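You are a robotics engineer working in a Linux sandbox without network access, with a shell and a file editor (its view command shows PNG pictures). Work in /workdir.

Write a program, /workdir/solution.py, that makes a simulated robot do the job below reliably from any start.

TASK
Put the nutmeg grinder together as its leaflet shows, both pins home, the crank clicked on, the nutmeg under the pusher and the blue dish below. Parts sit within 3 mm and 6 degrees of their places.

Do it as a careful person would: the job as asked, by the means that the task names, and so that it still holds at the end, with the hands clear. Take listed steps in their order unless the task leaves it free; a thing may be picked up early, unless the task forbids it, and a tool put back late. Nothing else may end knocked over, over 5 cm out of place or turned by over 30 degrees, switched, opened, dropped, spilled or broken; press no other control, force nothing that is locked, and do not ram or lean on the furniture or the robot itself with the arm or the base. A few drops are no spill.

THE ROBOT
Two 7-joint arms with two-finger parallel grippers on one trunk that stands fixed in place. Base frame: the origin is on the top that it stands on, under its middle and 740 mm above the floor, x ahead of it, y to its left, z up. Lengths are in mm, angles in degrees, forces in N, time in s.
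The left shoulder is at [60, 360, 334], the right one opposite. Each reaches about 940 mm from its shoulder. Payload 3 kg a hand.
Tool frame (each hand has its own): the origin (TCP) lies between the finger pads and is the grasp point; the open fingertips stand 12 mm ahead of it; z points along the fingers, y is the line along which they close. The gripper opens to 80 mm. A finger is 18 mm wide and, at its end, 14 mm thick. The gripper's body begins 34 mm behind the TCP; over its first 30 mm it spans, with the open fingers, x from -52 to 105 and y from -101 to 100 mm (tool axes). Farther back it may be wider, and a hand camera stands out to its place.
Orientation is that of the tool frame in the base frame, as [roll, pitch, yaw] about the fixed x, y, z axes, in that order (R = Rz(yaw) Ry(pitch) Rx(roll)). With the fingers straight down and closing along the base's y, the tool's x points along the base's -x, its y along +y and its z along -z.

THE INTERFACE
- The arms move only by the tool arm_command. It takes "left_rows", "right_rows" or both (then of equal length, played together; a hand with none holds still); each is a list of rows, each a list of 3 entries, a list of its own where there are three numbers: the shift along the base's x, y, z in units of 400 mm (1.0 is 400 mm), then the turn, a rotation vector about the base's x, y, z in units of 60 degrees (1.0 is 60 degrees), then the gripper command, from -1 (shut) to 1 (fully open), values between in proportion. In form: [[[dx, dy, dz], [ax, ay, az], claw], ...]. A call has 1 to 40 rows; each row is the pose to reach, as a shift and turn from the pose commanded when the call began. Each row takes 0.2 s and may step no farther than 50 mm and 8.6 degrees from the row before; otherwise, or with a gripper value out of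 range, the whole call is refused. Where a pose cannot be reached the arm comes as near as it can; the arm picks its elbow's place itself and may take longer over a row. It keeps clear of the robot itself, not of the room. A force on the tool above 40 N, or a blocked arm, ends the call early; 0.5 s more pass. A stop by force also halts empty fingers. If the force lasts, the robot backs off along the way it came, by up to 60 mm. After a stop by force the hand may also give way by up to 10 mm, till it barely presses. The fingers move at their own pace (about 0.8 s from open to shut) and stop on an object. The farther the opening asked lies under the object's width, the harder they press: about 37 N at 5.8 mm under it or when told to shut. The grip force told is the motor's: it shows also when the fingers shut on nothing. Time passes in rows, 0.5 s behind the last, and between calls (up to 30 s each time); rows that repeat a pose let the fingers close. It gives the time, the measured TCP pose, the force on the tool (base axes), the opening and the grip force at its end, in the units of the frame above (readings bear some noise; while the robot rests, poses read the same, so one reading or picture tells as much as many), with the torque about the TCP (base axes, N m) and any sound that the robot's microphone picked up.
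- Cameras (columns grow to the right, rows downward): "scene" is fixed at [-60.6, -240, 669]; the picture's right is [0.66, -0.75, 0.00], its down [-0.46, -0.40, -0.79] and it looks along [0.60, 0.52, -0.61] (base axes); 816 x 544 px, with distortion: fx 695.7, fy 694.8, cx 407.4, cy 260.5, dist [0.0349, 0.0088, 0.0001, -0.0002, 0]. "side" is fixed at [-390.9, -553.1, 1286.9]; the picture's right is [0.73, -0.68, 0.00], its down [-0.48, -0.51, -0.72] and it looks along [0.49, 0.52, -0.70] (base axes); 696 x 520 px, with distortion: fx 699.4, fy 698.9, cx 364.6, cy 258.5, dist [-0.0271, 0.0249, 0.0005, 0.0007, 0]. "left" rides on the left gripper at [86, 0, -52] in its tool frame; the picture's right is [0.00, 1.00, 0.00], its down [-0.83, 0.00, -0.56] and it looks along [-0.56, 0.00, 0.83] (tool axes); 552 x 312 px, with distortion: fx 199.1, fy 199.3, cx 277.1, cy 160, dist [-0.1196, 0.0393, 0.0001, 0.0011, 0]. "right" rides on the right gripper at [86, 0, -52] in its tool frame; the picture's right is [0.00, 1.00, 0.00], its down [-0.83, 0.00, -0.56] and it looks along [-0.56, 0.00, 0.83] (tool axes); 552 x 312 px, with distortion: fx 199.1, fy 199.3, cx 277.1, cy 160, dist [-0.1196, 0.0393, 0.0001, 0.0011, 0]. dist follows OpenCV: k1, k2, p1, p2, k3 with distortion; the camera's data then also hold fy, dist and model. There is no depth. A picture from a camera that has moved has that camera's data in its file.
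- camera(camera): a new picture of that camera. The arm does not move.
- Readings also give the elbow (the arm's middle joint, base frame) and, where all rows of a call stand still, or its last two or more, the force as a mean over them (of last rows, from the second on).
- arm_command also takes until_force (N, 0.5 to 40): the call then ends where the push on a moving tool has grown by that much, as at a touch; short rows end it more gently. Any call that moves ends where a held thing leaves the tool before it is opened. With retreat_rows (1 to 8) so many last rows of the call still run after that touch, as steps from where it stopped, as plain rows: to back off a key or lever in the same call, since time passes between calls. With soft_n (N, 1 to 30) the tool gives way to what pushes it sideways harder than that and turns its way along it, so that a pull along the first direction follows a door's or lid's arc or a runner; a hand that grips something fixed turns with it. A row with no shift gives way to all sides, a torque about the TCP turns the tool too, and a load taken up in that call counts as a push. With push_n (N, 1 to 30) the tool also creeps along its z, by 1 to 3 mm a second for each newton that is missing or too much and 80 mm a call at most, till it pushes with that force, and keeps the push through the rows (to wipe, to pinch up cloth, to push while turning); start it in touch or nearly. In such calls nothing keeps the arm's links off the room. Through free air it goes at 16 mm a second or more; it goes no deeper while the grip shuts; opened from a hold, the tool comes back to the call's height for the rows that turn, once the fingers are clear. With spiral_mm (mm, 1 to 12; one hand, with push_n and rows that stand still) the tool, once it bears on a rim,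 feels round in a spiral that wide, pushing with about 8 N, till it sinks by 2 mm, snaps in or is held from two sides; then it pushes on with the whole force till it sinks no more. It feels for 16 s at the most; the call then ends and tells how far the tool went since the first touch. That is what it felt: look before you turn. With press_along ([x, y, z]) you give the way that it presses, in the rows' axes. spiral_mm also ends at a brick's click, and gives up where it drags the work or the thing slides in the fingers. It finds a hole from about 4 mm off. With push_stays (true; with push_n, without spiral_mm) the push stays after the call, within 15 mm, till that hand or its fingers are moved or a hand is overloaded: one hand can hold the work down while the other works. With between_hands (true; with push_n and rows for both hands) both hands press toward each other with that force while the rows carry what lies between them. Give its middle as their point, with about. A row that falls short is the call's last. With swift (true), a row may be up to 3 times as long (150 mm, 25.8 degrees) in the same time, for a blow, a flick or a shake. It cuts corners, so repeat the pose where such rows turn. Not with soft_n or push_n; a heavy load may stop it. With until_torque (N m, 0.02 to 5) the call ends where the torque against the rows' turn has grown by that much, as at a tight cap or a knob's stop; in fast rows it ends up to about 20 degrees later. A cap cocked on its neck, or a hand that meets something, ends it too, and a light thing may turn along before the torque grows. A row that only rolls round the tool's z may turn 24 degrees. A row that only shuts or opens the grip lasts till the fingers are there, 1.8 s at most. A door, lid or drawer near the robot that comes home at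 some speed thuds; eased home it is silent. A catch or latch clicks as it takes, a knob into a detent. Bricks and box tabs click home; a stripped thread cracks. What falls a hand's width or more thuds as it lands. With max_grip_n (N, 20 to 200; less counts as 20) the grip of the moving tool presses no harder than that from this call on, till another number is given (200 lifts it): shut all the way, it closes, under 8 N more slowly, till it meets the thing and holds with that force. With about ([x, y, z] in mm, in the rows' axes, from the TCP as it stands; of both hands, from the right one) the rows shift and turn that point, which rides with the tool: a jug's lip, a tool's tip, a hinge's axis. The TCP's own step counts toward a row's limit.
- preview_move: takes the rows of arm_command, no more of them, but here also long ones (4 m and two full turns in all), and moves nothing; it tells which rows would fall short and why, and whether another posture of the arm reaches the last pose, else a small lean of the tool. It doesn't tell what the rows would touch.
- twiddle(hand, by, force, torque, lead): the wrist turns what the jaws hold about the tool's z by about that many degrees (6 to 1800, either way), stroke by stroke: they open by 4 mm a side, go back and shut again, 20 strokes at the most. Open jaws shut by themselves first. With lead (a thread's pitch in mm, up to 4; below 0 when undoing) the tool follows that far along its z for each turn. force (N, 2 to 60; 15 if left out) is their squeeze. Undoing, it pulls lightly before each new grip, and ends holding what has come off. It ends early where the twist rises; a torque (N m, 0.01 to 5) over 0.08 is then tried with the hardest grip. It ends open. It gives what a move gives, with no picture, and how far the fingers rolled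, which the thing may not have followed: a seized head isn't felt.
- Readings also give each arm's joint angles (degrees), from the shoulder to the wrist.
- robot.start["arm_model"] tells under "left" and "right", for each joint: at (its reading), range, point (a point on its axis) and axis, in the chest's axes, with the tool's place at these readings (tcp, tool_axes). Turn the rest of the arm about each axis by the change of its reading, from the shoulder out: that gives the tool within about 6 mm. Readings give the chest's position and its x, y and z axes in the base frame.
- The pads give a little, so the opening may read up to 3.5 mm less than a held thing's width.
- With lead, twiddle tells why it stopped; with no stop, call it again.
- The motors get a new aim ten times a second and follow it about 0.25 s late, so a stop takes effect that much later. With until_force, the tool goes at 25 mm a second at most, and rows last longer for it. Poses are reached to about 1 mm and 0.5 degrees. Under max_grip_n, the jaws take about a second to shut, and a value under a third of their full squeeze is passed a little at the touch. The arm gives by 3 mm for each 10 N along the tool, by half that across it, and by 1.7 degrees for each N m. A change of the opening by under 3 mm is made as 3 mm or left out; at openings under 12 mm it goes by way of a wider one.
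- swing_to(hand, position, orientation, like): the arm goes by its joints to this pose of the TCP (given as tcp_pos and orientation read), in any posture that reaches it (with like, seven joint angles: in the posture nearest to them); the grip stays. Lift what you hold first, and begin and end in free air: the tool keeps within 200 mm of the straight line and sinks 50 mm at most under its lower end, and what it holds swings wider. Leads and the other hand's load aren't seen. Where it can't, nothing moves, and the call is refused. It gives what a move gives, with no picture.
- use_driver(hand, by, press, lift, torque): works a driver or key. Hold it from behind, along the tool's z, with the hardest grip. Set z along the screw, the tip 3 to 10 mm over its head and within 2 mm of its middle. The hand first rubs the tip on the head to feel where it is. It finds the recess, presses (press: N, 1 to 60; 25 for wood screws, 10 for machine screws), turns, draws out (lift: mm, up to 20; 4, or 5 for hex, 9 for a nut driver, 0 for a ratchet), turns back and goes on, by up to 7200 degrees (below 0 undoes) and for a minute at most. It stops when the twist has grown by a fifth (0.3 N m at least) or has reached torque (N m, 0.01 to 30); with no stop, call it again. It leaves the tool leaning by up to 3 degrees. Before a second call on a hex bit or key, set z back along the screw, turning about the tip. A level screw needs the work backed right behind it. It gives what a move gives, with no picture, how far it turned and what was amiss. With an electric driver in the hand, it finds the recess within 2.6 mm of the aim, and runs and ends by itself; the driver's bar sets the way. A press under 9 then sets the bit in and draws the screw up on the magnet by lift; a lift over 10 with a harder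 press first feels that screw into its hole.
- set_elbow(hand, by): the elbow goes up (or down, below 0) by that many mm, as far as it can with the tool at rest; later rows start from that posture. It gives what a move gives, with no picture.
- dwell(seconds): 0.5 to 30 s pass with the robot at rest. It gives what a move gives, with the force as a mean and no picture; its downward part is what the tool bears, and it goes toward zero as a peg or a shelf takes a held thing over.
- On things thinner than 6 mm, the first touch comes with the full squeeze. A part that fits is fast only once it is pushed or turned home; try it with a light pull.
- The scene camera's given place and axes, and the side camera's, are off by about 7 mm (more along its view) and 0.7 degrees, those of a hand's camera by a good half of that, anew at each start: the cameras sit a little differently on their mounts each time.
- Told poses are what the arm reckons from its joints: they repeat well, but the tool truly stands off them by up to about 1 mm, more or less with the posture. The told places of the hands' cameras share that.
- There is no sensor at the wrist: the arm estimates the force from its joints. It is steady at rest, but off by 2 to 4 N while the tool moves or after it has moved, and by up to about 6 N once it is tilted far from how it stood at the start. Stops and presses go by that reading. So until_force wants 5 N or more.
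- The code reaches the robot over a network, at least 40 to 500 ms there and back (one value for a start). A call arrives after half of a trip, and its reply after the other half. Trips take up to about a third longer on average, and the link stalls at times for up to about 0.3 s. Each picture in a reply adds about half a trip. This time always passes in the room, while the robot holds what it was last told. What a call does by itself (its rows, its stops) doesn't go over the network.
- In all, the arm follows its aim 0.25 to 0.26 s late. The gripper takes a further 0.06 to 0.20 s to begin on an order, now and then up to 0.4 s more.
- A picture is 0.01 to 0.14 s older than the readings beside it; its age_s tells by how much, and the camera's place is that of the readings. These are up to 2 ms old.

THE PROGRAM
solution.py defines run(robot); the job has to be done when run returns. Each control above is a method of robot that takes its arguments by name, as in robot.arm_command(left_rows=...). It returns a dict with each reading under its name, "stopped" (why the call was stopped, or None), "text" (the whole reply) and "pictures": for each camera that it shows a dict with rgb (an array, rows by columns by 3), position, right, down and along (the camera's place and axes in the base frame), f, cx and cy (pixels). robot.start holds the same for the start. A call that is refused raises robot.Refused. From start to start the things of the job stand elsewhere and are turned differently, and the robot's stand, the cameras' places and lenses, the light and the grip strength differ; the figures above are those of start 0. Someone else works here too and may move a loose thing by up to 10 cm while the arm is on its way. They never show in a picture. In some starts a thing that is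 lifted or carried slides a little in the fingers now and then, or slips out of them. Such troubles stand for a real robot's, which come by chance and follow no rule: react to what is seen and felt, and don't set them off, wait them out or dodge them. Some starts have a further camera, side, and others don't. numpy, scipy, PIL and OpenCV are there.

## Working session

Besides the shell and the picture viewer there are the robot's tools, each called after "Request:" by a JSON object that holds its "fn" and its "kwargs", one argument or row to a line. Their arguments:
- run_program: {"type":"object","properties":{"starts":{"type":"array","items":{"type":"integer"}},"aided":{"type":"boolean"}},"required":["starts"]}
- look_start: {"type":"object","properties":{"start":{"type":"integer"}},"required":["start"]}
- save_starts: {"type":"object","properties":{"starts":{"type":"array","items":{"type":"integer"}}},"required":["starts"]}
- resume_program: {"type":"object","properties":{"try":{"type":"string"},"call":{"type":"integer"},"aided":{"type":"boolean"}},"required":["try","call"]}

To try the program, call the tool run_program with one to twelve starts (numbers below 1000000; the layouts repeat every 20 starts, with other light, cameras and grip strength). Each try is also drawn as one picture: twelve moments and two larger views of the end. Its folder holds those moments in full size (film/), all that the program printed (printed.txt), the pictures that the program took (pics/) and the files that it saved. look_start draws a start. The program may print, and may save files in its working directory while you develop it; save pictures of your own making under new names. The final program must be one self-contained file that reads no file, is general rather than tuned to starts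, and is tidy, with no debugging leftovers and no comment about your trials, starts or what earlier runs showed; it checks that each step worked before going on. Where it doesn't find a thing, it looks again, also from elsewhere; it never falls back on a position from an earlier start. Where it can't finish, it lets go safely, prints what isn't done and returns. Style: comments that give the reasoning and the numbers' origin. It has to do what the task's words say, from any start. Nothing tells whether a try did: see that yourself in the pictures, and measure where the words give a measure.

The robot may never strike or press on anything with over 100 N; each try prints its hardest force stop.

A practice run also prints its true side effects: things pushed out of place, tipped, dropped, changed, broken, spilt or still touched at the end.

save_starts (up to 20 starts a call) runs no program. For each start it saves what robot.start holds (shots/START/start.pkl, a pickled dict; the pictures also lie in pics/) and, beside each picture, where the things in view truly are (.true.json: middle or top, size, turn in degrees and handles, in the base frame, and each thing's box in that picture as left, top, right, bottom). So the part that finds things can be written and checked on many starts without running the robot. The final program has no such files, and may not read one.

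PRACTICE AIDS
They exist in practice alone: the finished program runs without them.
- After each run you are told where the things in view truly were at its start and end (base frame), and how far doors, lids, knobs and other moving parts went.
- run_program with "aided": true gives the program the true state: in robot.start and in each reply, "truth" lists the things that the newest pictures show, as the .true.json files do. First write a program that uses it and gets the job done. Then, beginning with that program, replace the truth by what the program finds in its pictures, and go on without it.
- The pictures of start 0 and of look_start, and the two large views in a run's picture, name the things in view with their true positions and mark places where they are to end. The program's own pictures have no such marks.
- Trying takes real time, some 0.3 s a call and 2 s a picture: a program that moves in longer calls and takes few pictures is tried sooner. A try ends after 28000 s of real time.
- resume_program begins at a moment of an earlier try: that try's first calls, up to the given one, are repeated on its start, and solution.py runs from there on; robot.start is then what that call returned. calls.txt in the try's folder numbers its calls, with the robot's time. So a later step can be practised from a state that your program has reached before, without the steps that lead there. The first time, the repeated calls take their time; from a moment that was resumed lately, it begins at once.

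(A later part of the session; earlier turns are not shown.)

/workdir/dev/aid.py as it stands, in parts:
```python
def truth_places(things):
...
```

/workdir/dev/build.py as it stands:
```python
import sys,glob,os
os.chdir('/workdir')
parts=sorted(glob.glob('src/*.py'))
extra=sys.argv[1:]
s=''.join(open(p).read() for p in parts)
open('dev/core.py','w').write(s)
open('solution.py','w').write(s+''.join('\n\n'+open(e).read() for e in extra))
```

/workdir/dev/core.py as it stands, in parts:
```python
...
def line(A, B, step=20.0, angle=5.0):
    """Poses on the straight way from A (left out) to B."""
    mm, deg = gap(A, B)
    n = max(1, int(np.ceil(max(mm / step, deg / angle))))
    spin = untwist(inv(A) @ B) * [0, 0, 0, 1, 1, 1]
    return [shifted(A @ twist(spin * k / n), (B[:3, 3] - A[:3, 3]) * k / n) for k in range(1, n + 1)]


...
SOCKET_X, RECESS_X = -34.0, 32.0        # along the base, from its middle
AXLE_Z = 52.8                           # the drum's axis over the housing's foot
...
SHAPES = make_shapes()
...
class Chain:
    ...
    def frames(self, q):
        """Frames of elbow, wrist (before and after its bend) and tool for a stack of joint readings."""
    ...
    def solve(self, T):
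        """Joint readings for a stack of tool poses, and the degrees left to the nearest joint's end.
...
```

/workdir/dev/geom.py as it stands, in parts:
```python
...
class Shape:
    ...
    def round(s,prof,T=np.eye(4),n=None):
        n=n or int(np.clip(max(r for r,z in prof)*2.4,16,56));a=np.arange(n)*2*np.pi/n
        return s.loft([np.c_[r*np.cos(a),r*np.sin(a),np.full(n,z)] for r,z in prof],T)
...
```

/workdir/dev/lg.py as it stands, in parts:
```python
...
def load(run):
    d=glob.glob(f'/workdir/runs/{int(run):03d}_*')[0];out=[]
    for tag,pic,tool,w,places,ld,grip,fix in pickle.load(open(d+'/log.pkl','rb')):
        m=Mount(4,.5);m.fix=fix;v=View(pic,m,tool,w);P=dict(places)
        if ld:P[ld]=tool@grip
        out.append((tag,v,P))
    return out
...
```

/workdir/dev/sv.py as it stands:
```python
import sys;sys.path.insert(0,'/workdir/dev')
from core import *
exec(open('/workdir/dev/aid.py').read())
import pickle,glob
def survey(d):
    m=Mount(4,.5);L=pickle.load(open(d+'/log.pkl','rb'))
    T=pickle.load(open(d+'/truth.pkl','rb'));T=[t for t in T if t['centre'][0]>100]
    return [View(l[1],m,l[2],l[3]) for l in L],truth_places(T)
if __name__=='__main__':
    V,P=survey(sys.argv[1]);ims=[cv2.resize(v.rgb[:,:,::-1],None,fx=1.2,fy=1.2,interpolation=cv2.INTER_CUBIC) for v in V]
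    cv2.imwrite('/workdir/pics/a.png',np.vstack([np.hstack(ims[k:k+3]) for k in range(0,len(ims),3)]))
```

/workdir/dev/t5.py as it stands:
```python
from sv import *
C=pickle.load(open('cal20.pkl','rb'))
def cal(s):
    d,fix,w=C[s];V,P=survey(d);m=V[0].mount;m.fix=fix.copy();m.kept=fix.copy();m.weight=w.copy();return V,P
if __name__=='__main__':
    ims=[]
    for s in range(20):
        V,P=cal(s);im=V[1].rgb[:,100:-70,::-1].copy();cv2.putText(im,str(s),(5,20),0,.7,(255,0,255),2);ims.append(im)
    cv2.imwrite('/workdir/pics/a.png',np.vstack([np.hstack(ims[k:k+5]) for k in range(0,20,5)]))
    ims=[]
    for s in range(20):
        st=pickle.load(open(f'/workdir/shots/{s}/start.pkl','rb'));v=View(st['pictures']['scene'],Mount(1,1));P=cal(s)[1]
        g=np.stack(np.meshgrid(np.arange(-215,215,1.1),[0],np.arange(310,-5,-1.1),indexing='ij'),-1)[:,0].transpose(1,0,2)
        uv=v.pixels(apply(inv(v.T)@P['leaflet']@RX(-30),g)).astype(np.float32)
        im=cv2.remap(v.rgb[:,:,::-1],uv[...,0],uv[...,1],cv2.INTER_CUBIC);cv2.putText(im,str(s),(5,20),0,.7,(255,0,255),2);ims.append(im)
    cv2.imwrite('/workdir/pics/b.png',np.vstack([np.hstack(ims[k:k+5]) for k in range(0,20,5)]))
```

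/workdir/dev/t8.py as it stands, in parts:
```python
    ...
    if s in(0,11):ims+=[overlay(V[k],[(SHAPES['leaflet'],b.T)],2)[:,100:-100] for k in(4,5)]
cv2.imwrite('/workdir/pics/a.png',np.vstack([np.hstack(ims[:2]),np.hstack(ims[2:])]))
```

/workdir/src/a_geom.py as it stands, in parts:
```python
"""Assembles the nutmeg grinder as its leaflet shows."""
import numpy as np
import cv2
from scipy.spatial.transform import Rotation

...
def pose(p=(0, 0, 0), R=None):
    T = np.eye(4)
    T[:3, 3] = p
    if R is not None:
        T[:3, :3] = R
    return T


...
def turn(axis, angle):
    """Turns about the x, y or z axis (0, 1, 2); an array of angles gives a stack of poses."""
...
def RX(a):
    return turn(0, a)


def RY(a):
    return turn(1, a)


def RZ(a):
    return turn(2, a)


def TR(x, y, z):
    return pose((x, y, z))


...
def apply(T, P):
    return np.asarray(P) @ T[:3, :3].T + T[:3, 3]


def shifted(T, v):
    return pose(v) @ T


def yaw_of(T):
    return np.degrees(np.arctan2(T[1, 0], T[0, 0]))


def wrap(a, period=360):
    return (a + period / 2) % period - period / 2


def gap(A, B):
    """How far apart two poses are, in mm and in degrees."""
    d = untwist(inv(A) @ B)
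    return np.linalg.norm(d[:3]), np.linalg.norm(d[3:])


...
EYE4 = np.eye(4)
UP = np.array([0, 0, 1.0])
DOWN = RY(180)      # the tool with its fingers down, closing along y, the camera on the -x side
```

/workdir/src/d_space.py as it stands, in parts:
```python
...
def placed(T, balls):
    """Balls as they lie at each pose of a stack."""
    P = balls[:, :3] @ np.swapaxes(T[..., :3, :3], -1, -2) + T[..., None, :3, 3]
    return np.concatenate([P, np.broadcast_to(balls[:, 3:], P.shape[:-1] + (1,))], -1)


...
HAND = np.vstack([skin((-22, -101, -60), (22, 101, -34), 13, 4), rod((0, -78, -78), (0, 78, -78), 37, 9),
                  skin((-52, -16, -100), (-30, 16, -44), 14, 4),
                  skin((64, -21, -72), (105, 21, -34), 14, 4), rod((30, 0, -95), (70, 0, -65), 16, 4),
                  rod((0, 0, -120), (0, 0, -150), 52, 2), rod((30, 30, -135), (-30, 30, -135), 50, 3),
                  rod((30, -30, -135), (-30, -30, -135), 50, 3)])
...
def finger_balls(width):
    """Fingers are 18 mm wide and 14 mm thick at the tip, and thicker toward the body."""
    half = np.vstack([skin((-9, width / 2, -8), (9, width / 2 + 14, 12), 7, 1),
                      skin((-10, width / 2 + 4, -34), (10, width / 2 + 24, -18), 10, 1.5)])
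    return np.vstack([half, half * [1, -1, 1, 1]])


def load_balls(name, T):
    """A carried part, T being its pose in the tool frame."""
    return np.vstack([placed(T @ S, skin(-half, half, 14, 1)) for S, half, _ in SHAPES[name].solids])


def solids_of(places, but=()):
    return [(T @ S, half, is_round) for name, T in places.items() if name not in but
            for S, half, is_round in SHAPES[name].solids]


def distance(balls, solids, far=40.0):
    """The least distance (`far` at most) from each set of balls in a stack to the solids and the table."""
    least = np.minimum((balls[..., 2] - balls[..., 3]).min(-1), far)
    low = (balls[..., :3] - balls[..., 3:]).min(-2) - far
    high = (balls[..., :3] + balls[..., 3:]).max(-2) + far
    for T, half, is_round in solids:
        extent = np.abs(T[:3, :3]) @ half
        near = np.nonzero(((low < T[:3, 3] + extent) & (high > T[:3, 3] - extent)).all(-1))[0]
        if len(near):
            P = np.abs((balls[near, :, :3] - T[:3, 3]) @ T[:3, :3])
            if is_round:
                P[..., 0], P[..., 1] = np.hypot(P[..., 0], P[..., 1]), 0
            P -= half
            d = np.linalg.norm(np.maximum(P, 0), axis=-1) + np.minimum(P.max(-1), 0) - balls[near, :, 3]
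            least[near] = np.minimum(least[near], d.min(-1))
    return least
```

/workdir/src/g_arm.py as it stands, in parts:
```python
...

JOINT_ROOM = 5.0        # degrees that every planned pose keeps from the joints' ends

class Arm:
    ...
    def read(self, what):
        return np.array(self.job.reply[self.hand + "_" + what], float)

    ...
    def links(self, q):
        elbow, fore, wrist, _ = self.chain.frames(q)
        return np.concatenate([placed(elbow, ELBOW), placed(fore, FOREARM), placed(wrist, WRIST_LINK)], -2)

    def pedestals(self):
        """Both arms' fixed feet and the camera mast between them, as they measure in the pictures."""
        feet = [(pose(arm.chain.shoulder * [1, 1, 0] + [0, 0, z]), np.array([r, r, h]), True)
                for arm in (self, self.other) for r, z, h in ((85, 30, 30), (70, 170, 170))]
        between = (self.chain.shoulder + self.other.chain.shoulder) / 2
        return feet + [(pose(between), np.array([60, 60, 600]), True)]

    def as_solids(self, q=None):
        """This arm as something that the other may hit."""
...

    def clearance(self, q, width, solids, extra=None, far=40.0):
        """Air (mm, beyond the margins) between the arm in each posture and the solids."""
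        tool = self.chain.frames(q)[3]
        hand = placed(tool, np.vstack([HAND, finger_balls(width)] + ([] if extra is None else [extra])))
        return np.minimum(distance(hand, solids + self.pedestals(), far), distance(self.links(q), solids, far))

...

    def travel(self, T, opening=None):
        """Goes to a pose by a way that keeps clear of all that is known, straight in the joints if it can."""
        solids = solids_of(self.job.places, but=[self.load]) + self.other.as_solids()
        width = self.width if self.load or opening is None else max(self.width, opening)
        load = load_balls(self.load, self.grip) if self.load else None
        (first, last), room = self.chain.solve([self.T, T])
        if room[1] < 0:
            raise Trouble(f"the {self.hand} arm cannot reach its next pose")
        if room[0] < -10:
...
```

```bash
cd /workdir; cat > src/h_plan.py <<'E'


# ---------------------------------------------------------------------------
# Planning: which hand takes a part how, and where the base has to stand for that
# ---------------------------------------------------------------------------

# The leaflet's steps 2 to 11: the part, what takes it, its pose on that, the way in, how deep it goes in,
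# and how far short of home the hand may let go of it. The pins come from the base's label side (-y).
Seat = namedtuple("Seat", "taker pose way depth shorts")
SEATS = {
    "column": Seat("base", TR(SOCKET_X, 0, 16), -UP, 23, (0,)),
    "pin1": Seat("base", TR(SOCKET_X, -22, 29) @ RX(-90), EYE4[1, :3], 49, (0, 8, 16)),
    "housing": Seat("column", TR(0, 0, 56.5), -UP, 23.5, (0,)),
    "pin2": Seat("housing", TR(0, -22, 10.5) @ RX(-90), EYE4[1, :3], 49, (0, 8, 16)),
    "drum": Seat("housing", TR(41, 0, AXLE_Z) @ RZ(180) @ RY(90), -EYE4[0, :3], 72, (19, 24)),
    "crank": Seat("housing", TR(-51.8, 0, AXLE_Z) @ RZ(90) @ RX(90), EYE4[0, :3], 17, (0,)),
    "chute": Seat("housing", TR(0, 0, 81), -UP, 12, (0,)),
    "nutmeg": Seat("chute", TR(0, 0, -7.5), -UP, 50, (48,)),
    "pusher": Seat("chute", TR(0, 0, 14.5), -UP, 27.5, (0, 10)),
    "dish": Seat("base", TR(RECESS_X, 0, 12), -UP, 4, (0,)),
}
HANGING = TR(-51.8, 0, AXLE_Z) @ RY(90)     # the crank on the housing once it is let go


def lean(heading, tilt):
    """The tool pointing down, turned about the upright, its fingers tilted toward its camera's side."""
    return RZ(heading) @ RY(tilt) @ DOWN


def grasps(frame, headings, width, best, ahead=0.0, most=65):
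    """Tool poses round a point of a part, which lies `ahead` of the TCP; the width there; what each costs."""
    return [(frame @ lean(heading, tilt) @ TR(0, 0, -ahead), width, abs(tilt - best) / 15)
            for heading in headings for tilt in range(-most, most + 1, 5)]


# The points are high enough for the fingertips (12 to 15 mm under the TCP) to clear what is below.
SQUARE, ROUND = range(0, 360, 90), range(0, 360, 30)
GRASPS = {
    # Closing along the base, the pads bear its weight's lever; across it, it would swing between them.
    "base": grasps(TR(SOCKET_X, 0, 32), (90, 270), 43.7, 0, most=20),
    "column": grasps(TR(0, 0, 70), SQUARE, 30, 10),
    "pin": grasps(RX(90) @ TR(0, -17.5, 8), (270,), 18, 35) + grasps(RX(90) @ TR(0, -17.5, 8), (90,), 18, -60),
    "housing": grasps(TR(0, 0, 86), (0, 180), 45.2, 10) + grasps(TR(-2, 0, 79), (90, 270), 54, 10),
    "drum": grasps(RY(-90) @ TR(17, 0, 1), (180,), 45.4, 35) + grasps(RY(-90) @ TR(17, 0, 1), (0,), 45.4, -20),
    "crank": (grasps(RX(-90) @ TR(55.5, 14, 0), (90, 270), 27.6, 15, 3.5, 40)
              + grasps(RX(90) @ TR(55.5, -14, 0), (90, 270), 27.6, 15, 3.5, 40)),
    "chute": grasps(TR(0, 0, 32), SQUARE, 36, 5),
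    "nutmeg": grasps(TR(0, 0, 11), ROUND, 22, 0, 6, 30),
    "pusher": grasps(TR(0, 0, 50), ROUND, 23, 5, 4, 50),
    "dish": grasps(TR(0, 0, 23.4), ROUND, 56, -20, 7, 40),
}
# Turns that leave a part as it was.
ALIKE = {
    "column": [RZ(a) @ end for a in (0, 180) for end in (EYE4, TR(0, 0, 79.5) @ RX(180))],
    "chute": [RZ(a) @ end for a in SQUARE for end in (EYE4, TR(0, 0, 41.7) @ RX(180))],
    "pin": [RZ(a) for a in SQUARE], "pusher": [RZ(a) for a in SQUARE],
    "drum": [RZ(a) for a in ROUND], "nutmeg": [RZ(a) for a in ROUND], "dish": [RZ(a) for a in ROUND],
}

GOOD = 8.0                  # mm of air, or twice as many degrees of joint room, beyond which more is no use
GAPE, SLACKEN = 20.0, 10.0  # how much wider than a part the fingers stand to take it, and to let it go
BACK, LIFT, NEAR = 50.0, 40.0, 3.0      # mm: start of the approach; lift; halt before a hole's mouth

# Where a part is to be let go, the way in, the length of that way, and what this choice costs.
Goal = namedtuple("Goal", "pose way length cost seat short")
# `lying` is the part's pose as the grasp counts it.
Plan = namedtuple("Plan", "worth margin arm grasp width lying goal")


def kind(name):
    return name.rstrip("12")


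def goals_for(name, places):
    seat = SEATS[name]
    way = places[seat.taker][:3, :3] @ seat.way
    # The crank goes on with its arm level, to either side.
    poses = [seat.pose, seat.pose @ RZ(180)] if name == "crank" else [seat.pose]
    return [Goal(shifted(places[seat.taker] @ S, -way * short), way, seat.depth - short,
                 (short - seat.shorts[0]) / 4, S, short) for S in poses for short in seat.shorts]


def goal_on_table(T):
    return Goal(T, -UP, 0.0, 0.0, None, 0)


def entry(goal):
    """The shift from a goal to where the free move ends and the way in begins."""
    return -goal.way * (goal.length + 20) + UP * 15


def margins(arm, stages, width, solids, extra=None):
    """For each of many choices, the least margin over the stages of a move; each stage is a stack of poses."""
    least = np.where(stages[0][:, 2, 2] < -0.2, GOOD, -99.0)       # no hand gets under a part on a table
    for poses in stages:
        k = np.nonzero(least > 0)[0]
        if len(k):
            room, air = arm.rate(poses[k], width, solids, extra)
            least[k] = np.minimum.reduce([least[k], (room - JOINT_ROOM) / 2, air])
    return least


def plan_move(arm, name, places, goals, enough=np.inf):
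    """The best way for one hand to bring a part to one of the goals, or None. Cheap grasps are tried first."""
    table = sorted(GRASPS[kind(name)], key=lambda grasp: grasp[2])
    alike = places[name] @ np.array(ALIKE.get(kind(name), [EYE4]))
    here, best, known = solids_of(places) + arm.other.as_solids(arm.other.parked), None, {}
    there = [solids_of({**places, name: goal.pose}) + arm.other.as_solids(arm.other.parked) for goal in goals]
    for first in range(0, len(table), 24):
        G, widths, costs = (np.array(column) for column in zip(*table[first:first + 24]))
        if best and (best.worth >= GOOD - costs[0] or best.margin >= enough):
            break
        for width in set(widths):
            for goal, solids in zip(goals, there):
                k = np.nonzero((widths == width) & (GOOD - costs - goal.cost > (best.worth if best else -99)))[0]
                T = goal.pose @ G[k]
                put = margins(arm, [T, pose(entry(goal)) @ T, T @ TR(0, 0, -BACK)], width + SLACKEN, solids)
                k, put = k[put > 0], put[put > 0]
                if not len(k):
                    continue
                T = (alike[:, None] @ G[k]).reshape(-1, 4, 4)
                # Symmetry brings the same tool pose up again and again, so each is rated once.
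                keys = [S.round(2).tobytes() for S in T + 1000]
                new = list({key: i for i, key in enumerate(keys) if key not in known}.values())
                if new:
                    N = T[new]
                    rated = margins(arm, [N, N @ TR(0, 0, -BACK), TR(0, 0, LIFT) @ N], min(width + GAPE, 80), here)
                    known.update(zip([keys[i] for i in new], rated))
                margin = np.minimum(np.reshape([known[key] for key in keys], (len(alike), -1)), put)
                # A part is best taken with the fingers closing level, and not far from upright.
                aslant = (10 * np.abs(T[:, 2, 1]) + (1 + T[:, 2, 2])).reshape(margin.shape)
                worth = np.where(margin > 0, margin - costs[k] - goal.cost - aslant, -99)
                i, j = np.unravel_index(worth.argmax(), worth.shape)
                if worth[i, j] > (best.worth if best else -99):
                    best = Plan(worth[i, j], margin[i, j], arm, G[k[j]], width, alike[i], goal)
    return best


def push_frame(name, places):
    """The point where a pin or the drum is pushed home, with x along the push and z up."""
    seat = SEATS[name]
    heading = np.degrees(np.arctan2(seat.way[1], seat.way[0]))
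    return places[seat.taker] @ pose(seat.pose[:3, 3]) @ RZ(heading) @ (TR(0, 0, 0) if name == "drum" else TR(-22, 0, 2))


def plan_push(arm, name, places, short, other):
    """Margin, tool pose at home and opening for pushing with the fingertips' leading edge, the other arm
    being in the posture `other`. A pin is pushed with shut fingers; on the drum's rim (radius 20 to 25 mm)
    they stand 30 mm apart, and the hand may roll about the drum."""
    frame, opening = push_frame(name, places), 30 if name == "drum" else 0
    choices = [(frame @ RX(roll) @ lean(heading, side * tilt) @ TR(-9 * side, 0, -12), abs(roll) / 60 + abs(tilt - 40) / 20)
               for roll in (range(-90, 91, 15) if name == "drum" else (0,))
               for heading, side in ((180, 1), (0, -1)) for tilt in range(15, 76, 5)]
    T, costs = (np.array(column) for column in zip(*choices))
    solids = solids_of(places, but=[name]) + arm.other.as_solids(other)
    way = frame[:3, 0]
    margin = margins(arm, [T, pose(-way * (short + 25)) @ T], opening, solids)
    k = np.where(margin > 0, margin - costs, margin - 99).argmax()
    return margin[k], T[k], opening


def plan_backstop(plan, places):
    """How the other hand holds the drum in while the crank is pressed on."""
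    q = plan.arm.chain.solve(plan.goal.pose @ plan.grasp)[0][0]
    return plan_push(plan.arm.other, "drum", places, 0, q)


def built_up_to(name, places):
    """The places as they will be when it is this part's turn."""
    places = dict(places)
    for earlier, seat in list(SEATS.items())[:list(SEATS).index(name)]:
        places[earlier] = places[seat.taker] @ (HANGING if earlier == "crank" else seat.pose)
    return places


def free_spots(name, places, poses, air):
    """Those of the poses at which a part has that much air all round, and is surely on the table: within
    the outline of the things that stand on it."""
    feet = np.vstack([apply(T, SHAPES[n].tri.reshape(-1, 3)) for n, T in places.items()])
    table = cv2.convexHull(feet[feet[:, 2] < 12, :2].astype(np.float32))
    balls = placed(np.array(poses), load_balls(name, EYE4))
    inside = [all(cv2.pointPolygonTest(table, (float(x), float(y)), True) > -10 for x, y in b[::9, :2]) for b in balls]
    balls[..., 2] += 2
    clear = distance(balls, solids_of(places, but=[name]), table=False) > air
    return [T for T, ok in zip(poses, inside & clear) if ok]


def plan_base(arm, places):
    """Where the base should stand, or None if it may stay. Drum and crank come from its two ends and the
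    pins from its front, so the hands need room on three sides, and the leaflet is best behind it."""
    now = places["base"]

    def outlook(T, floor):
        least = GOOD
        for name in ("crank", "pin2", "pin1", "drum", "dish", "housing", "column", "chute", "pusher", "nutmeg"):
            stage = built_up_to(name, {**places, "base": T})
            plan = plan_move(arm, name, stage, goals_for(name, stage), enough=4)
            # A part that can't be brought there at once can still be set down and taken anew.
            margin = min(plan.margin + 4 - plan.goal.cost, plan.margin) if plan else -2 * (name in ("crank", "pin1", "pin2", "drum", "dish")) - 1
            if plan and name == "crank":
                margin = min(margin, plan_backstop(plan, stage)[0] - 0 * margin)
            least = min(least, margin)
            if least <= floor:
                break
        return least

    best, best_T = outlook(now, -99), None
    front = yaw_of(places["leaflet"])
    poses = [TR(now[0, 3] + x, now[1, 3] + y, 0) @ RZ(front + yaw) for x in range(-120, 121, 20)
             for y in range(-120, 121, 20) for yaw in (-15, 0, -30, 15, -45)]
    poses = sorted(free_spots("base", places, poses, 10),
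                   key=lambda T: gap(T, now)[0] + abs(wrap(yaw_of(T) - front + 10)))
    tried = 0
    for T in poses:
        if best >= 3.5:
            break
        tried += 1
        worth = outlook(T, best + 0.5)
        if worth > best + 0.5 and plan_move(arm, "base", places, [goal_on_table(T)], enough=1):
            best, best_T = worth, T
    print("base", len(poses), tried, best)
    return best_T
E
python3 - <<'E'
s=open('/workdir/src/a_geom.py').read()
s=s.replace('import numpy as np\nimport cv2\n','from collections import namedtuple\n\nimport cv2\nimport numpy as np\n');open('/workdir/src/a_geom.py','w').write(s)
s=open('/workdir/src/d_space.py').read()
s=s.replace("def distance(balls, solids, far=40.0):","def distance(balls, solids, far=40.0, table=True):")
s=s.replace("    least = np.minimum((balls[..., 2] - balls[..., 3]).min(-1), far)\n","    least = np.minimum((balls[..., 2] - balls[..., 3]).min(-1), far) if table else np.full(len(balls), far)\n")
open('/workdir/src/d_space.py','w').write(s)
s=open('/workdir/src/g_arm.py').read()
a=s.index("    def clearance(");b=s.index("    def travel(")
s=s[:a]+'''    def clearance(self, q, width, solids, extra=None, far=40.0, fingers=1.0):
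        """Air (mm, beyond the margins) between the arm in each posture and the solids. That at the fingers
        counts `fingers` times."""
        tool = self.chain.frames(q)[3]
        hand = HAND if extra is None else np.vstack([HAND, extra])
        return np.minimum.reduce([distance(placed(tool, hand), solids + self.pedestals(), far),
                                  fingers * distance(placed(tool, finger_balls(width)), solids, far / fingers),
                                  distance(self.links(q), solids, far)])

    def rate(self, poses, width, solids, extra=None):
        """Joint room and clearance for each of many poses at work, where the fingers have to come close."""
        q, room = self.chain.solve(poses)
        air = np.full(len(q), -99.0)
        ok = np.nonzero(room > JOINT_ROOM)[0]
        for k in range(0, len(ok), 200):
            air[ok[k:k + 200]] = self.clearance(q[ok[k:k + 200]], width, solids, extra, 16.0, 4.0)
        return room, air

'''+s[b:]
open('/workdir/src/g_arm.py','w').write(s)
E
python3 dev/build.py; cd dev; cat > t9.py <<'E'
from t5 import *
import time,types
def world(s):
    P=truth_places([t for t in pickle.load(open(C[s][0]+'/truth.pkl','rb')) if t['centre'][0]>100]);P['housing']=P['housing']@TR(2,0,0)
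    st=pickle.load(open(f'/workdir/shots/{s}/start.pkl','rb'));job=types.SimpleNamespace(robot=types.SimpleNamespace(start=st),reply=st,places=P)
    L,R=Arm(job,'left'),Arm(job,'right');L.other,R.other=R,L
    R.parked=R.chain.solve(TR(460,-260,320)@DOWN)[0][0];L.parked=L.chain.solve(TR(560,400,420)@DOWN)[0][0]
    return P,L,R
def desc(p):
    if not p:return 'NONE'
    T=p.goal.pose@p.grasp;t=np.degrees(np.arctan2(-T[2,0],-T[2,2]))
    return f"{p.margin:.0f}/t{-t:.0f}"+(f"/s{p.goal.short}" if p.goal.cost else'')
if __name__=='__main__':
  for s in map(int,sys.argv[1:]):
    P,L,R=world(s);t=time.time();B=plan_base(L,P);o=[f'{s} {time.time()-t:.0f}s base {P["base"][:2,3].round()} {yaw_of(P["base"]):.0f}']
    if B is not None:o.append(f'-> {(B-P["base"])[:2,3].round()} {yaw_of(B):.0f}');P['base']=B
    for n in SEATS:
        st=built_up_to(n,P);p=plan_move(L,n,st,goals_for(n,st));o.append(n[:4]+' '+desc(p))
        if p and n=='crank':o.append(f'bs {plan_backstop(p,st)[0]:.0f}')
        if not p:o.append('(R '+desc(plan_move(R,n,st,goals_for(n,st)))+')')
    print(' '.join(o),flush=True)
E
export OMP_NUM_THREADS=1 OPENBLAS_NUM_THREADS=1; time (timeout 400 python3 t9.py 0 1 2 3 > /tmp/a 2>&1 & timeout 400 python3 t9.py 10 11 12 13 > /tmp/b 2>&1; wait); cat /tmp/a /tmp/b
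```

```text
base 40 40 -3
0 3s base [438. 352.] 0 colu 8/t45 pin1 4/t40 hous 5/t50 pin2 6/t55/s8 drum 2/t-20 cran NONE (R 5/t25) chut 8/t20 nutm NONE (R 7/t5) push NONE (R NONE) dish 1/t-30
base 37 37 -3
1 2s base [433. 438.] -90 colu NONE (R NONE) pin1 NONE (R NONE) hous 5/t45 pin2 NONE (R NONE) drum 3/t45 cran NONE (R NONE) chut 8/t5 nutm 2/t-10 push 8/t5 dish NONE (R NONE)
base 157 157 -3
2 5s base [365. 346.] 139 colu 5/t65 pin1 NONE (R NONE) hous NONE (R 8/t10) pin2 NONE (R NONE) drum 0/t-20 cran NONE (R 8/t15) chut 8/t25 nutm 0/t-5 push 7/t20 dish NONE (R NONE)
base 43 43 -3
3 2s base [380. 453.] 88 colu 8/t60 pin1 4/t40 hous NONE (R NONE) pin2 6/t55/s8 drum 2/t25 cran NONE (R 6/t-0) chut 8/t25 nutm 4/t-10 push 7/t20 dish NONE (R NONE)
base 28 28 -3
10 2s base [446. 387.] -10 colu 8/t50 pin1 6/t50 hous NONE (R NONE) pin2 6/t55/s8 drum 2/t-15 cran NONE (R NONE) chut 8/t15 nutm 5/t5 push 8/t15 dish 1/t-30
base 110 110 -3
11 26s base [369. 245.] -25 colu 4/t45 pin1 6/t50 hous 2/t50 pin2 6/t55/s8 drum 2/t-20 cran NONE (R 6/t10) chut 4/t20 nutm 2/t-10 push 7/t25 dish 1/t-30
base 135 135 -3
12 5s base [445. 381.] -1 colu 8/t20 pin1 6/t50 hous 2/t45 pin2 2/t55 drum 2/t-20 cran NONE (R NONE) chut 8/t15 nutm 5/t-5 push 8/t15 dish 1/t-30
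base 91 91 -3
13 3s base [368. 352.] -175 colu 7/t65 pin1 NONE (R NONE) hous NONE (R 0/t-5) pin2 NONE (R NONE) drum NONE (R 2/t-5/s24) cran 1/t-5 bs 8 chut 2/t20 nutm 2/t10 push 8/t15 dish NONE (R NONE)
real	0m40.962s
user	0m57.711s
sys	0m0.214s
```

```bash
cd /workdir/dev; cat > t10.py <<'E'
from t9 import *
import core
def why(L,n,st,G,w):
    g=goals_for(n,st)[0];T=g.pose@G;N=st[n]@G;o=[]
    for tag,X,wd,S in[('seat',T,w+10,{**st,n:g.pose}),('entry',pose(entry(g))@T,w+10,{**st,n:g.pose}),('back',T@TR(0,0,-50),w+10,{**st,n:g.pose}),('pick',N,w+20,st),('pre',N@TR(0,0,-50),w+20,st),('lift',TR(0,0,40)@N,w+20,st)]:
        q,room=L.chain.solve(X);tool=L.chain.frames(q)[3];bad=[]
        for part,b in(('hand',placed(tool,HAND)),('fing',placed(tool,finger_balls(wd))),('link',L.links(q))):
            for k in list(S)+['ped','table','other']:
                d=distance(b,L.pedestals()*(part=='hand') if k=='ped' else [] if k=='table' else L.other.as_solids(L.other.parked) if k=='other' else solids_of({k:S[k]}),table=k=='table')[0]
                if d<(2 if part=='fing' else 8):bad.append(f'{part}-{k} {d:.1f}')
        print('  ',tag,'room',room.round(),q[0].round(),bad)
if __name__=='__main__':
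    P,L,R=world(0)
    for n,G,w in[('crank',RX(-90)@TR(55.5,14,3.5)@lean(-90,15),27.6),('column',TR(0,0,70)@lean(0,20),30),('pin2',RX(90)@TR(0,-17.5,8)@lean(-90,55),18),('drum',RY(-90)@TR(17,0,1)@lean(180,35),45.4),('nutmeg',TR(0,0,17)@lean(0,0),22),('pusher',TR(0,0,54)@lean(0,0),23),('dish',TR(0,0,23.4)@lean(180,-30)@TR(0,0,-7),56)]:
        print(n);why(L,n,built_up_to(n,P),G,w)
E
python3 t10.py
```

```text
crank
   seat room [7.] [ -9. -13.   0. 167.  -3.  41.  -6.] ['hand-housing 3.3']
   entry room [1.] [-10. -24.   0. 173.  -4.  45.  -7.] []
   back room [10.] [ -8. -20.   0. 164.  -3.  51.  -6.] []
   pick room [6.] [ 44.  12.  -0. 168.  46.  15.  -2.] []
   pre room [2.] [ 37.  -1.  -0. 172.  23.  24.  15.] []
   lift room [1.] [ 39.  -0.  -0. 173.  27.  21.  13.] []
column
   seat room [21.] [  1.   6.  -0. 153.   1.  41.   1.] []
   entry room [22.] [  1.  -4.  -0. 152.   1.  51.   1.] []
   back room [25.] [  1.   1.  -0. 149.   0.  50.   1.] []
   pick room [4.] [  2.  -2.  -0. 170.   3.  32.   2.] []
   pre room [7.] [  2. -11.  -0. 167.   2.  44.   3.] []
   lift room [4.] [  2. -12.  -0. 170.   3.  42.   3.] []
pin2
   seat room [27.] [ 28.  15.  -0. 147. -53.  65. -18.] ['hand-housing 4.0', 'fing-housing 0.9']
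   entry room [34.] [ 37.  16.  -0. 140. -44.  70. -19.] []
   back room [30.] [ 34.  12.  -0. 144. -46.  70. -21.] []
   pick room [58.] [ 43.  41.  -0. 111. -29.  78. -16.] ['hand-table 5.6', 'fing-rest 1.7']
   pre room [58.] [ 46.  41.  -0. 105. -27.  85. -18.] []
   lift room [61.] [ 43.  36.  -0. 113. -29.  81. -18.] []
drum
   seat room [41.] [  1.  14.  -0. 133.   1.  68.   1.] ['hand-drum 0.3', 'fing-drum 1.4']
   entry room [56.] [  1.  22.  -0. 118.   0.  76.   1.] []
   back room [47.] [  1.  13.  -0. 127.   1.  76.   1.] []
   pick room [62.] [ 15.  37.  -0. 110.  16.  66.  15.] ['hand-drum 0.3']
   pre room [63.] [ 14.  36.  -0. 105.  14.  73.  16.] []
   lift room [63.] [ 15.  32.  -0. 111.  15.  69.  16.] []
nutmeg
   seat room [10.] [  1. -25.  -0. 164.  -0.  41.   1.] []
   entry room [12.] [  1. -30.  -0. 162.  -0.  48.   1.] []
   back room [14.] [  1. -31.  -0. 160.  -0.  51.   1.] []
   pick room [6.] [  12.   18.   -0.  162. -158.   -0.  -13.] []
   pre room [-13.] [  -3.   -7.    0.  187.  -62.   -0. -124.] []
   lift room [-5.] [ -6.   1.   0. 179. -98.  -0. -91.] []
pusher
   seat room [11.] [  1. -26.  -0. 163.  -0.  43.   1.] []
   entry room [16.] [  1. -34.  -0. 158.  -0.  55.   1.] []
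   back room [14.] [  1. -32.  -0. 160.  -0.  53.   1.] []
   pick room [3.] [ -16.    6.    0.  171.    0.    3. -199.] ['hand-housing -13.4', 'hand-drum -27.6', 'hand-chute -8.4', 'hand-nutmeg 6.0', 'hand-crank -35.5', 'hand-leaflet -15.4']
   pre room [1.] [ -16.   -8.    0.  173.   -0.   16. -199.] ['hand-housing -2.3', 'hand-drum 1.3', 'hand-chute -1.9', 'hand-crank -5.2']
   lift room [1.] [ -16.   -6.    0.  173.   -0.   13. -199.] ['hand-housing -5.8', 'hand-drum -8.4', 'hand-chute -1.9', 'hand-nutmeg 6.9', 'hand-crank -13.2', 'hand-leaflet 4.6']
dish
   seat room [29.] [   1.   26.   -0.  131.    1.   54. -180.] ['hand-drum 1.5']
   entry room [30.] [   1.   20.   -0.  132.    1.   58. -179.] ['hand-drum 1.5']
   back room [30.] [   1.   22.   -0.  126.    1.   61. -179.] []
   pick room [4.] [ 26.  42.  -0. 119. 103. -29. -38.] ['hand-drum 1.9', 'hand-rest -7.6', 'hand-table 2.4']
   pre room [2.] [ 28.  35.  -0. 122. 112. -31. -46.] ['hand-housing 0.3', 'hand-drum -13.7']
   lift room [3.] [ 25.  37.  -0. 119. 112. -30. -49.] ['hand-drum 1.2']
```

```bash
cd /workdir; python3 - <<'E'
s=open('src/h_plan.py').read()
s=s.replace("BACK, LIFT, NEAR = 50.0, 40.0, 3.0 ","BACK, LIFT, NEAR = 40.0, 20.0, 3.0 ")
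s=s.replace("-goal.way * (goal.length + 20) + UP * 15","-goal.way * (goal.length + 12) + UP * 5")
s=s.replace("(room - JOINT_ROOM) / 2","room - JOINT_ROOM").replace("mm of air, or twice as many degrees of joint room","mm of air, or degrees of joint room")
s=s.replace('''    here, best, known = solids_of(places) + arm.other.as_solids(arm.other.parked), None, {}
    there = [solids_of({**places, name: goal.pose}) + arm.other.as_solids(arm.other.parked) for goal in goals]
''','''    solids, best, known = solids_of(places, but=[name]) + arm.other.as_solids(arm.other.parked), None, {}
''').replace("for goal, solids in zip(goals, there):","for goal in goals:").replace("min(width + GAPE, 80), here)","min(width + GAPE, 80), solids)")
s=s.replace('''    table = sorted(GRASPS[kind(name)], key=lambda grasp: grasp[2])
''','''    hands = placed(np.array([grasp[0] for grasp in GRASPS[kind(name)]]), HAND)
    fits = distance(hands, SHAPES[name].solids, table=False) > 0
    table = sorted((grasp for grasp, ok in zip(GRASPS[kind(name)], fits) if ok), key=lambda grasp: grasp[2])
''')
a=s.index("def plan_base(")
s=s[:a]+'''def plan_step(arms, name, places, enough=np.inf):
    """The best plan for one of the leaflet's steps, or None. The first arm, which stands in front of the
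    work, is preferred."""
    best = None
    for arm, cost in zip(arms, (0, 3)):
        if best and (best.worth >= GOOD - cost or best.margin >= enough):
            break
        plan = plan_move(arm, name, places, goals_for(name, places), enough)
        if plan and name == "crank":
            lost = max(plan.margin - plan_backstop(plan, places)[0], 0)
            plan = plan._replace(worth=plan.worth - lost, margin=plan.margin - lost) if lost < plan.margin else None
        if plan and (not best or plan.worth - cost > best.worth):
            best = plan._replace(worth=plan.worth - cost)
    return best


def plan_base(arms, places):
    """Where the base should stand, or None if it may stay. Drum and crank come from its two ends and the
    pins from its front, so the hands need room on three sides, and the leaflet is best behind it."""
    now = places["base"]

    def outlook(T, floor):
        """What the steps lack of an ample margin, summed up; it stops once that is worse than `floor`."""
        lack = 0.0
        for name in ("crank", "dish", "pin2", "pin1", "drum", "housing", "column", "chute", "pusher", "nutmeg"):
            plan = plan_step(arms, name, built_up_to(name, {**places, "base": T}), enough=3)
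            lack += max(3 - plan.margin, 0) + (plan.arm is not arms[0]) * 0.5 if plan else 20
            if lack >= floor:
                break
        return lack

    best, best_T = outlook(now, np.inf) - 2, None
    front = yaw_of(places["leaflet"])
    poses = [TR(now[0, 3] + x, now[1, 3] + y, 0) @ RZ(front + yaw) for x in range(-120, 121, 20)
             for y in range(-120, 121, 20) for yaw in (-15, 0, -30, 15, -45, 30)]
    poses = sorted(free_spots("base", places, poses, 10),
                   key=lambda T: gap(T, now)[0] + abs(wrap(yaw_of(T) - front + 10)))
    tried = 0
    for T in poses:
        if best <= 1:
            break
        tried += 1
        lack = outlook(T, best - 0.5)
        if lack < best - 0.5 and plan_move(arms[0], "base", places, [goal_on_table(T)], enough=1):
            best, best_T = lack, T
    print("base", len(poses), tried, best)
    return best_T
'''
open('src/h_plan.py','w').write(s)
s=open('src/g_arm.py').read()
s=s.replace("JOINT_ROOM = 5.0 ","JOINT_ROOM = 2.0 ");open('src/g_arm.py','w').write(s)
s=open('dev/t9.py').read()
s=s.replace("B=plan_base(L,P)","B=plan_base((L,R),P)").replace("p=plan_move(L,n,st,goals_for(n,st));","p=plan_step((L,R),n,st);").replace("""        if not p:o.append('(R '+desc(plan_move(R,n,st,goals_for(n,st)))+')')\n""","")
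s=s.replace('''t=np.degrees(np.arctan2(-T[2,0],-T[2,2]))''','''t=np.degrees(np.arctan2(-T[2,0],-T[2,2]))''').replace('''return f"{p.margin:.0f}/t''','''return "R"*(p.arm.hand=="right")+f"{p.margin:.0f}/t''')
open('dev/t9.py','w').write(s)
E
python3 dev/build.py; cd dev
export OMP_NUM_THREADS=1 OPENBLAS_NUM_THREADS=1; time (timeout 500 python3 t9.py 0 1 2 3 4 5 6 7 8 9 > /tmp/a 2>&1 & timeout 500 python3 t9.py 10 11 12 13 14 15 16 17 18 19 > /tmp/b 2>&1; wait); cat /tmp/a /tmp/b
```

```text
base 48 48 20.53363798786097
0 48s base [438. 352.] 0 colu 7/t10 pin1 4/t40 hous 8/t40 pin2 6/t55/s8 drum 8/t35 cran R8/t20 bs 8 chut 8/t5 nutm R7/t5 push NONE dish 1/t-30
base 41 41 22.03276932045857
1 24s base [433. 438.] -90 -> [-20.   0.] 28 colu NONE pin1 5/t45 hous 5/t-10 pin2 6/t55/s8 drum 8/t35 cran R4/t15 bs 8 chut 8/t10 nutm 4/t5 push 8/t5 dish 1/t-30
base 184 184 1.5335051609918455
2 58s base [365. 346.] 139 -> [40.  0.] -15 colu 8/t60 pin1 6/t50 hous R8/t-0 pin2 6/t55/s8 drum 8/t35 cran 4/t15 bs 8 chut 8/t10 nutm 6/t-5 push 8/t10 dish 1/t-30
base 48 48 4.6251000034763265
3 11s base [380. 453.] 88 -> [0. 0.] 34 colu 7/t40 pin1 4/t45 hous 0/t10 pin2 6/t55/s8 drum 8/t35 cran R3/t15 bs 8 chut 8/t15 nutm 4/t-5 push 8/t10 dish 1/t-30
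base 65 0 0.03371677117561234
4 1s base [396. 313.] -4 colu 8/t40 pin1 6/t50 hous R8/t10 pin2 6/t55/s8 drum 8/t35 cran R8/t15 bs 8 chut 8/t15 nutm R8/t-0 push 8/t10 dish 1/t-30
base 48 48 2.533747977778374
5 17s base [465. 355.] 2 -> [-20.   0.] 2 colu R8/t-5 pin1 5/t45 hous 8/t30 pin2 6/t55/s8 drum 8/t35 cran R4/t15 bs 8 chut 5/t60 nutm 4/t5 push 8/t5 dish 1/t-30
base 46 46 5.486635629384603
6 43s base [380. 332.] 173 -> [ 40. -20.] 13 colu 8/t55 pin1 6/t50 hous R8/t-0 pin2 6/t55/s8 drum 8/t35 cran R8/t20 bs 8 chut 0/t20 nutm R8/t-0 push 8/t5 dish 1/t-30
base 48 48 3.4844630702670143
7 22s base [425. 376.] -10 -> [40.  0.] 15 colu 8/t40 pin1 2/t40 hous 8/t55 pin2 4/t55 drum 8/t35 cran R8/t15 bs 8 chut 8/t40 nutm 4/t-10 push 8/t5 dish 1/t-30
base 96 96 39.53270859126269
8 57s base [445. 473.] -7 colu NONE pin1 6/t50 hous 8/t30 pin2 6/t55/s8 drum 8/t35 cran NONE chut 8/t5 nutm 4/t-10 push 8/t5 dish 1/t-30
base 86 86 1.5333205616718857
9 36s base [433. 300.] -170 -> [0. 0.] 20 colu 8/t30 pin1 3/t40 hous R8/t35 pin2 6/t55/s8 drum 8/t35 cran R8/t15 bs 8 chut 8/t5 nutm 8/t-0 push 8/t5 dish 1/t-30
base 33 33 2.677089688626241
10 19s base [446. 387.] -10 -> [-20.   0.] 0 colu 8/t30 pin1 6/t50 hous R8/t25 pin2 6/t55/s8 drum 6/t-10/s24 cran 2/t15 bs 8 chut 8/t5 nutm 7/t5 push 8/t5 dish 1/t-30
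base 133 0 0.5574004184818024
11 1s base [369. 245.] -25 colu 8/t40 pin1 5/t45 hous R8/t10 pin2 6/t55/s8 drum 8/t35 cran R2/t10 bs 2 chut 8/t15 nutm R8/t-0 push 8/t10 dish 1/t-30
base 158 158 2.5760127775322523
12 24s base [445. 381.] -1 -> [ 0. 20.] 14 colu 8/t10 pin1 5/t45 hous 4/t40 pin2 2/t55 drum 8/t35 cran R4/t20 bs 8 chut 8/t5 nutm 8/t-0 push 8/t5 dish 1/t-30
base 107 107 2.533493165190883
13 47s base [368. 352.] -175 -> [20. 20.] 2 colu 8/t50 pin1 6/t50 hous R3/t-0 pin2 6/t55/s8 drum 8/t35 cran R7/t20 bs 8 chut 8/t15 nutm R8/t-0 push 8/t15 dish 1/t-30
base 207 207 1.7960555182716718
14 75s base [474. 355.] -151 -> [40. 20.] -16 colu 8/t45 pin1 5/t45 hous 8/t45 pin2 6/t55/s8 drum 8/t35 cran 3/t-5 bs 8 chut 8/t5 nutm 3/t-10 push 8/t5 dish 1/t-30
base 79 79 2.1293983834343972
15 17s base [445. 350.] 2 colu 8/t10 pin1 3/t40 hous R8/t20 pin2 6/t55/s8 drum 6/t-10/s24 cran R6/t10 bs 8 chut 8/t40 nutm R2/t-15 push 8/t5 dish 1/t-30
base 162 162 2.286318979210904
16 55s base [393. 338.] 158 -> [20.  0.] -15 colu 8/t20 pin1 3/t55 hous R8/t5 pin2 6/t55/s8 drum 8/t35 cran 3/t15 bs 8 chut 8/t10 nutm R8/t-0 push 8/t5 dish 1/t-30
base 113 113 2.033418649391937
17 43s base [435. 277.] -177 -> [0. 0.] -14 colu R8/t10 pin1 6/t50 hous 7/t-10 pin2 6/t55/s8 drum 8/t35 cran R8/t15 bs 8 chut 8/t5 nutm 8/t-0 push 8/t5 dish 1/t-30
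base 115 115 23.516902840765347
18 79s base [346. 347.] 81 -> [ 0. 40.] 15 colu 8/t45 pin1 6/t50 hous NONE pin2 6/t55/s8 drum 8/t35 cran R7/t-0 bs 8 chut 8/t25 nutm 2/t15 push 8/t25 dish 1/t-30
base 169 169 2.7530354144368108
19 57s base [466. 372.] 171 -> [0. 0.] -30 colu 8/t45 pin1 4/t40 hous 2/t45 pin2 6/t55/s8 drum 8/t35 cran 3/t10 bs 8 chut 8/t5 nutm 8/t-0 push 8/t5 dish 1/t-30
real	7m9.113s
user	12m37.262s
sys	0m0.343s
```

```bash
cd /workdir/dev; cat > t11.py <<'E'
from t9 import *
ims=[]
for s in range(20):
    P,L,R=world(s);im=np.full((380,400,3),255,np.uint8)
    def px(p):return np.c_[(p[:,0]+20)/2,(700-p[:,1])/2].astype(np.int32)
    for n,T in sorted(P.items(),key=lambda k:k[0]!='rest'):
        h=cv2.convexHull(px(apply(T,SHAPES[n].tri.reshape(-1,3))));col={'housing':(0,160,200),'column':(120,120,120),'base':(40,40,40),'dish':(200,100,0),'pusher':(0,90,160),'nutmeg':(0,60,90),'rest':(170,210,240),'leaflet':(220,220,220),'drum':(150,150,150)}.get(n,(0,0,220))
        cv2.fillConvexPoly(im,h,col)
        if n in('base','housing','column'):a=px(apply(T,np.array([[0,0,0],[45,0,0]])));cv2.line(im,tuple(map(int,a[0])),tuple(map(int,a[1])),(0,200,0),2)
    c=tuple(map(int,px(np.array([[60,360.]]))[0]));cv2.circle(im,c,35,(0,0,0));cv2.circle(im,c,125,(200,200,200));cv2.putText(im,str(s),(5,20),0,.7,(255,0,255),2);ims.append(im)
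cv2.imwrite('/workdir/pics/a.png',np.vstack([np.hstack(ims[k:k+5]) for k in range(0,20,5)]))
print(L.chain.limits)
E
python3 t11.py
```

```text
[[-164.  164.]
 [ -99.   99.]
 [-164.  164.]
 [   6.  174.]
 [-164.  164.]
 [ -33.  179.]
 [-209.  119.]]
```

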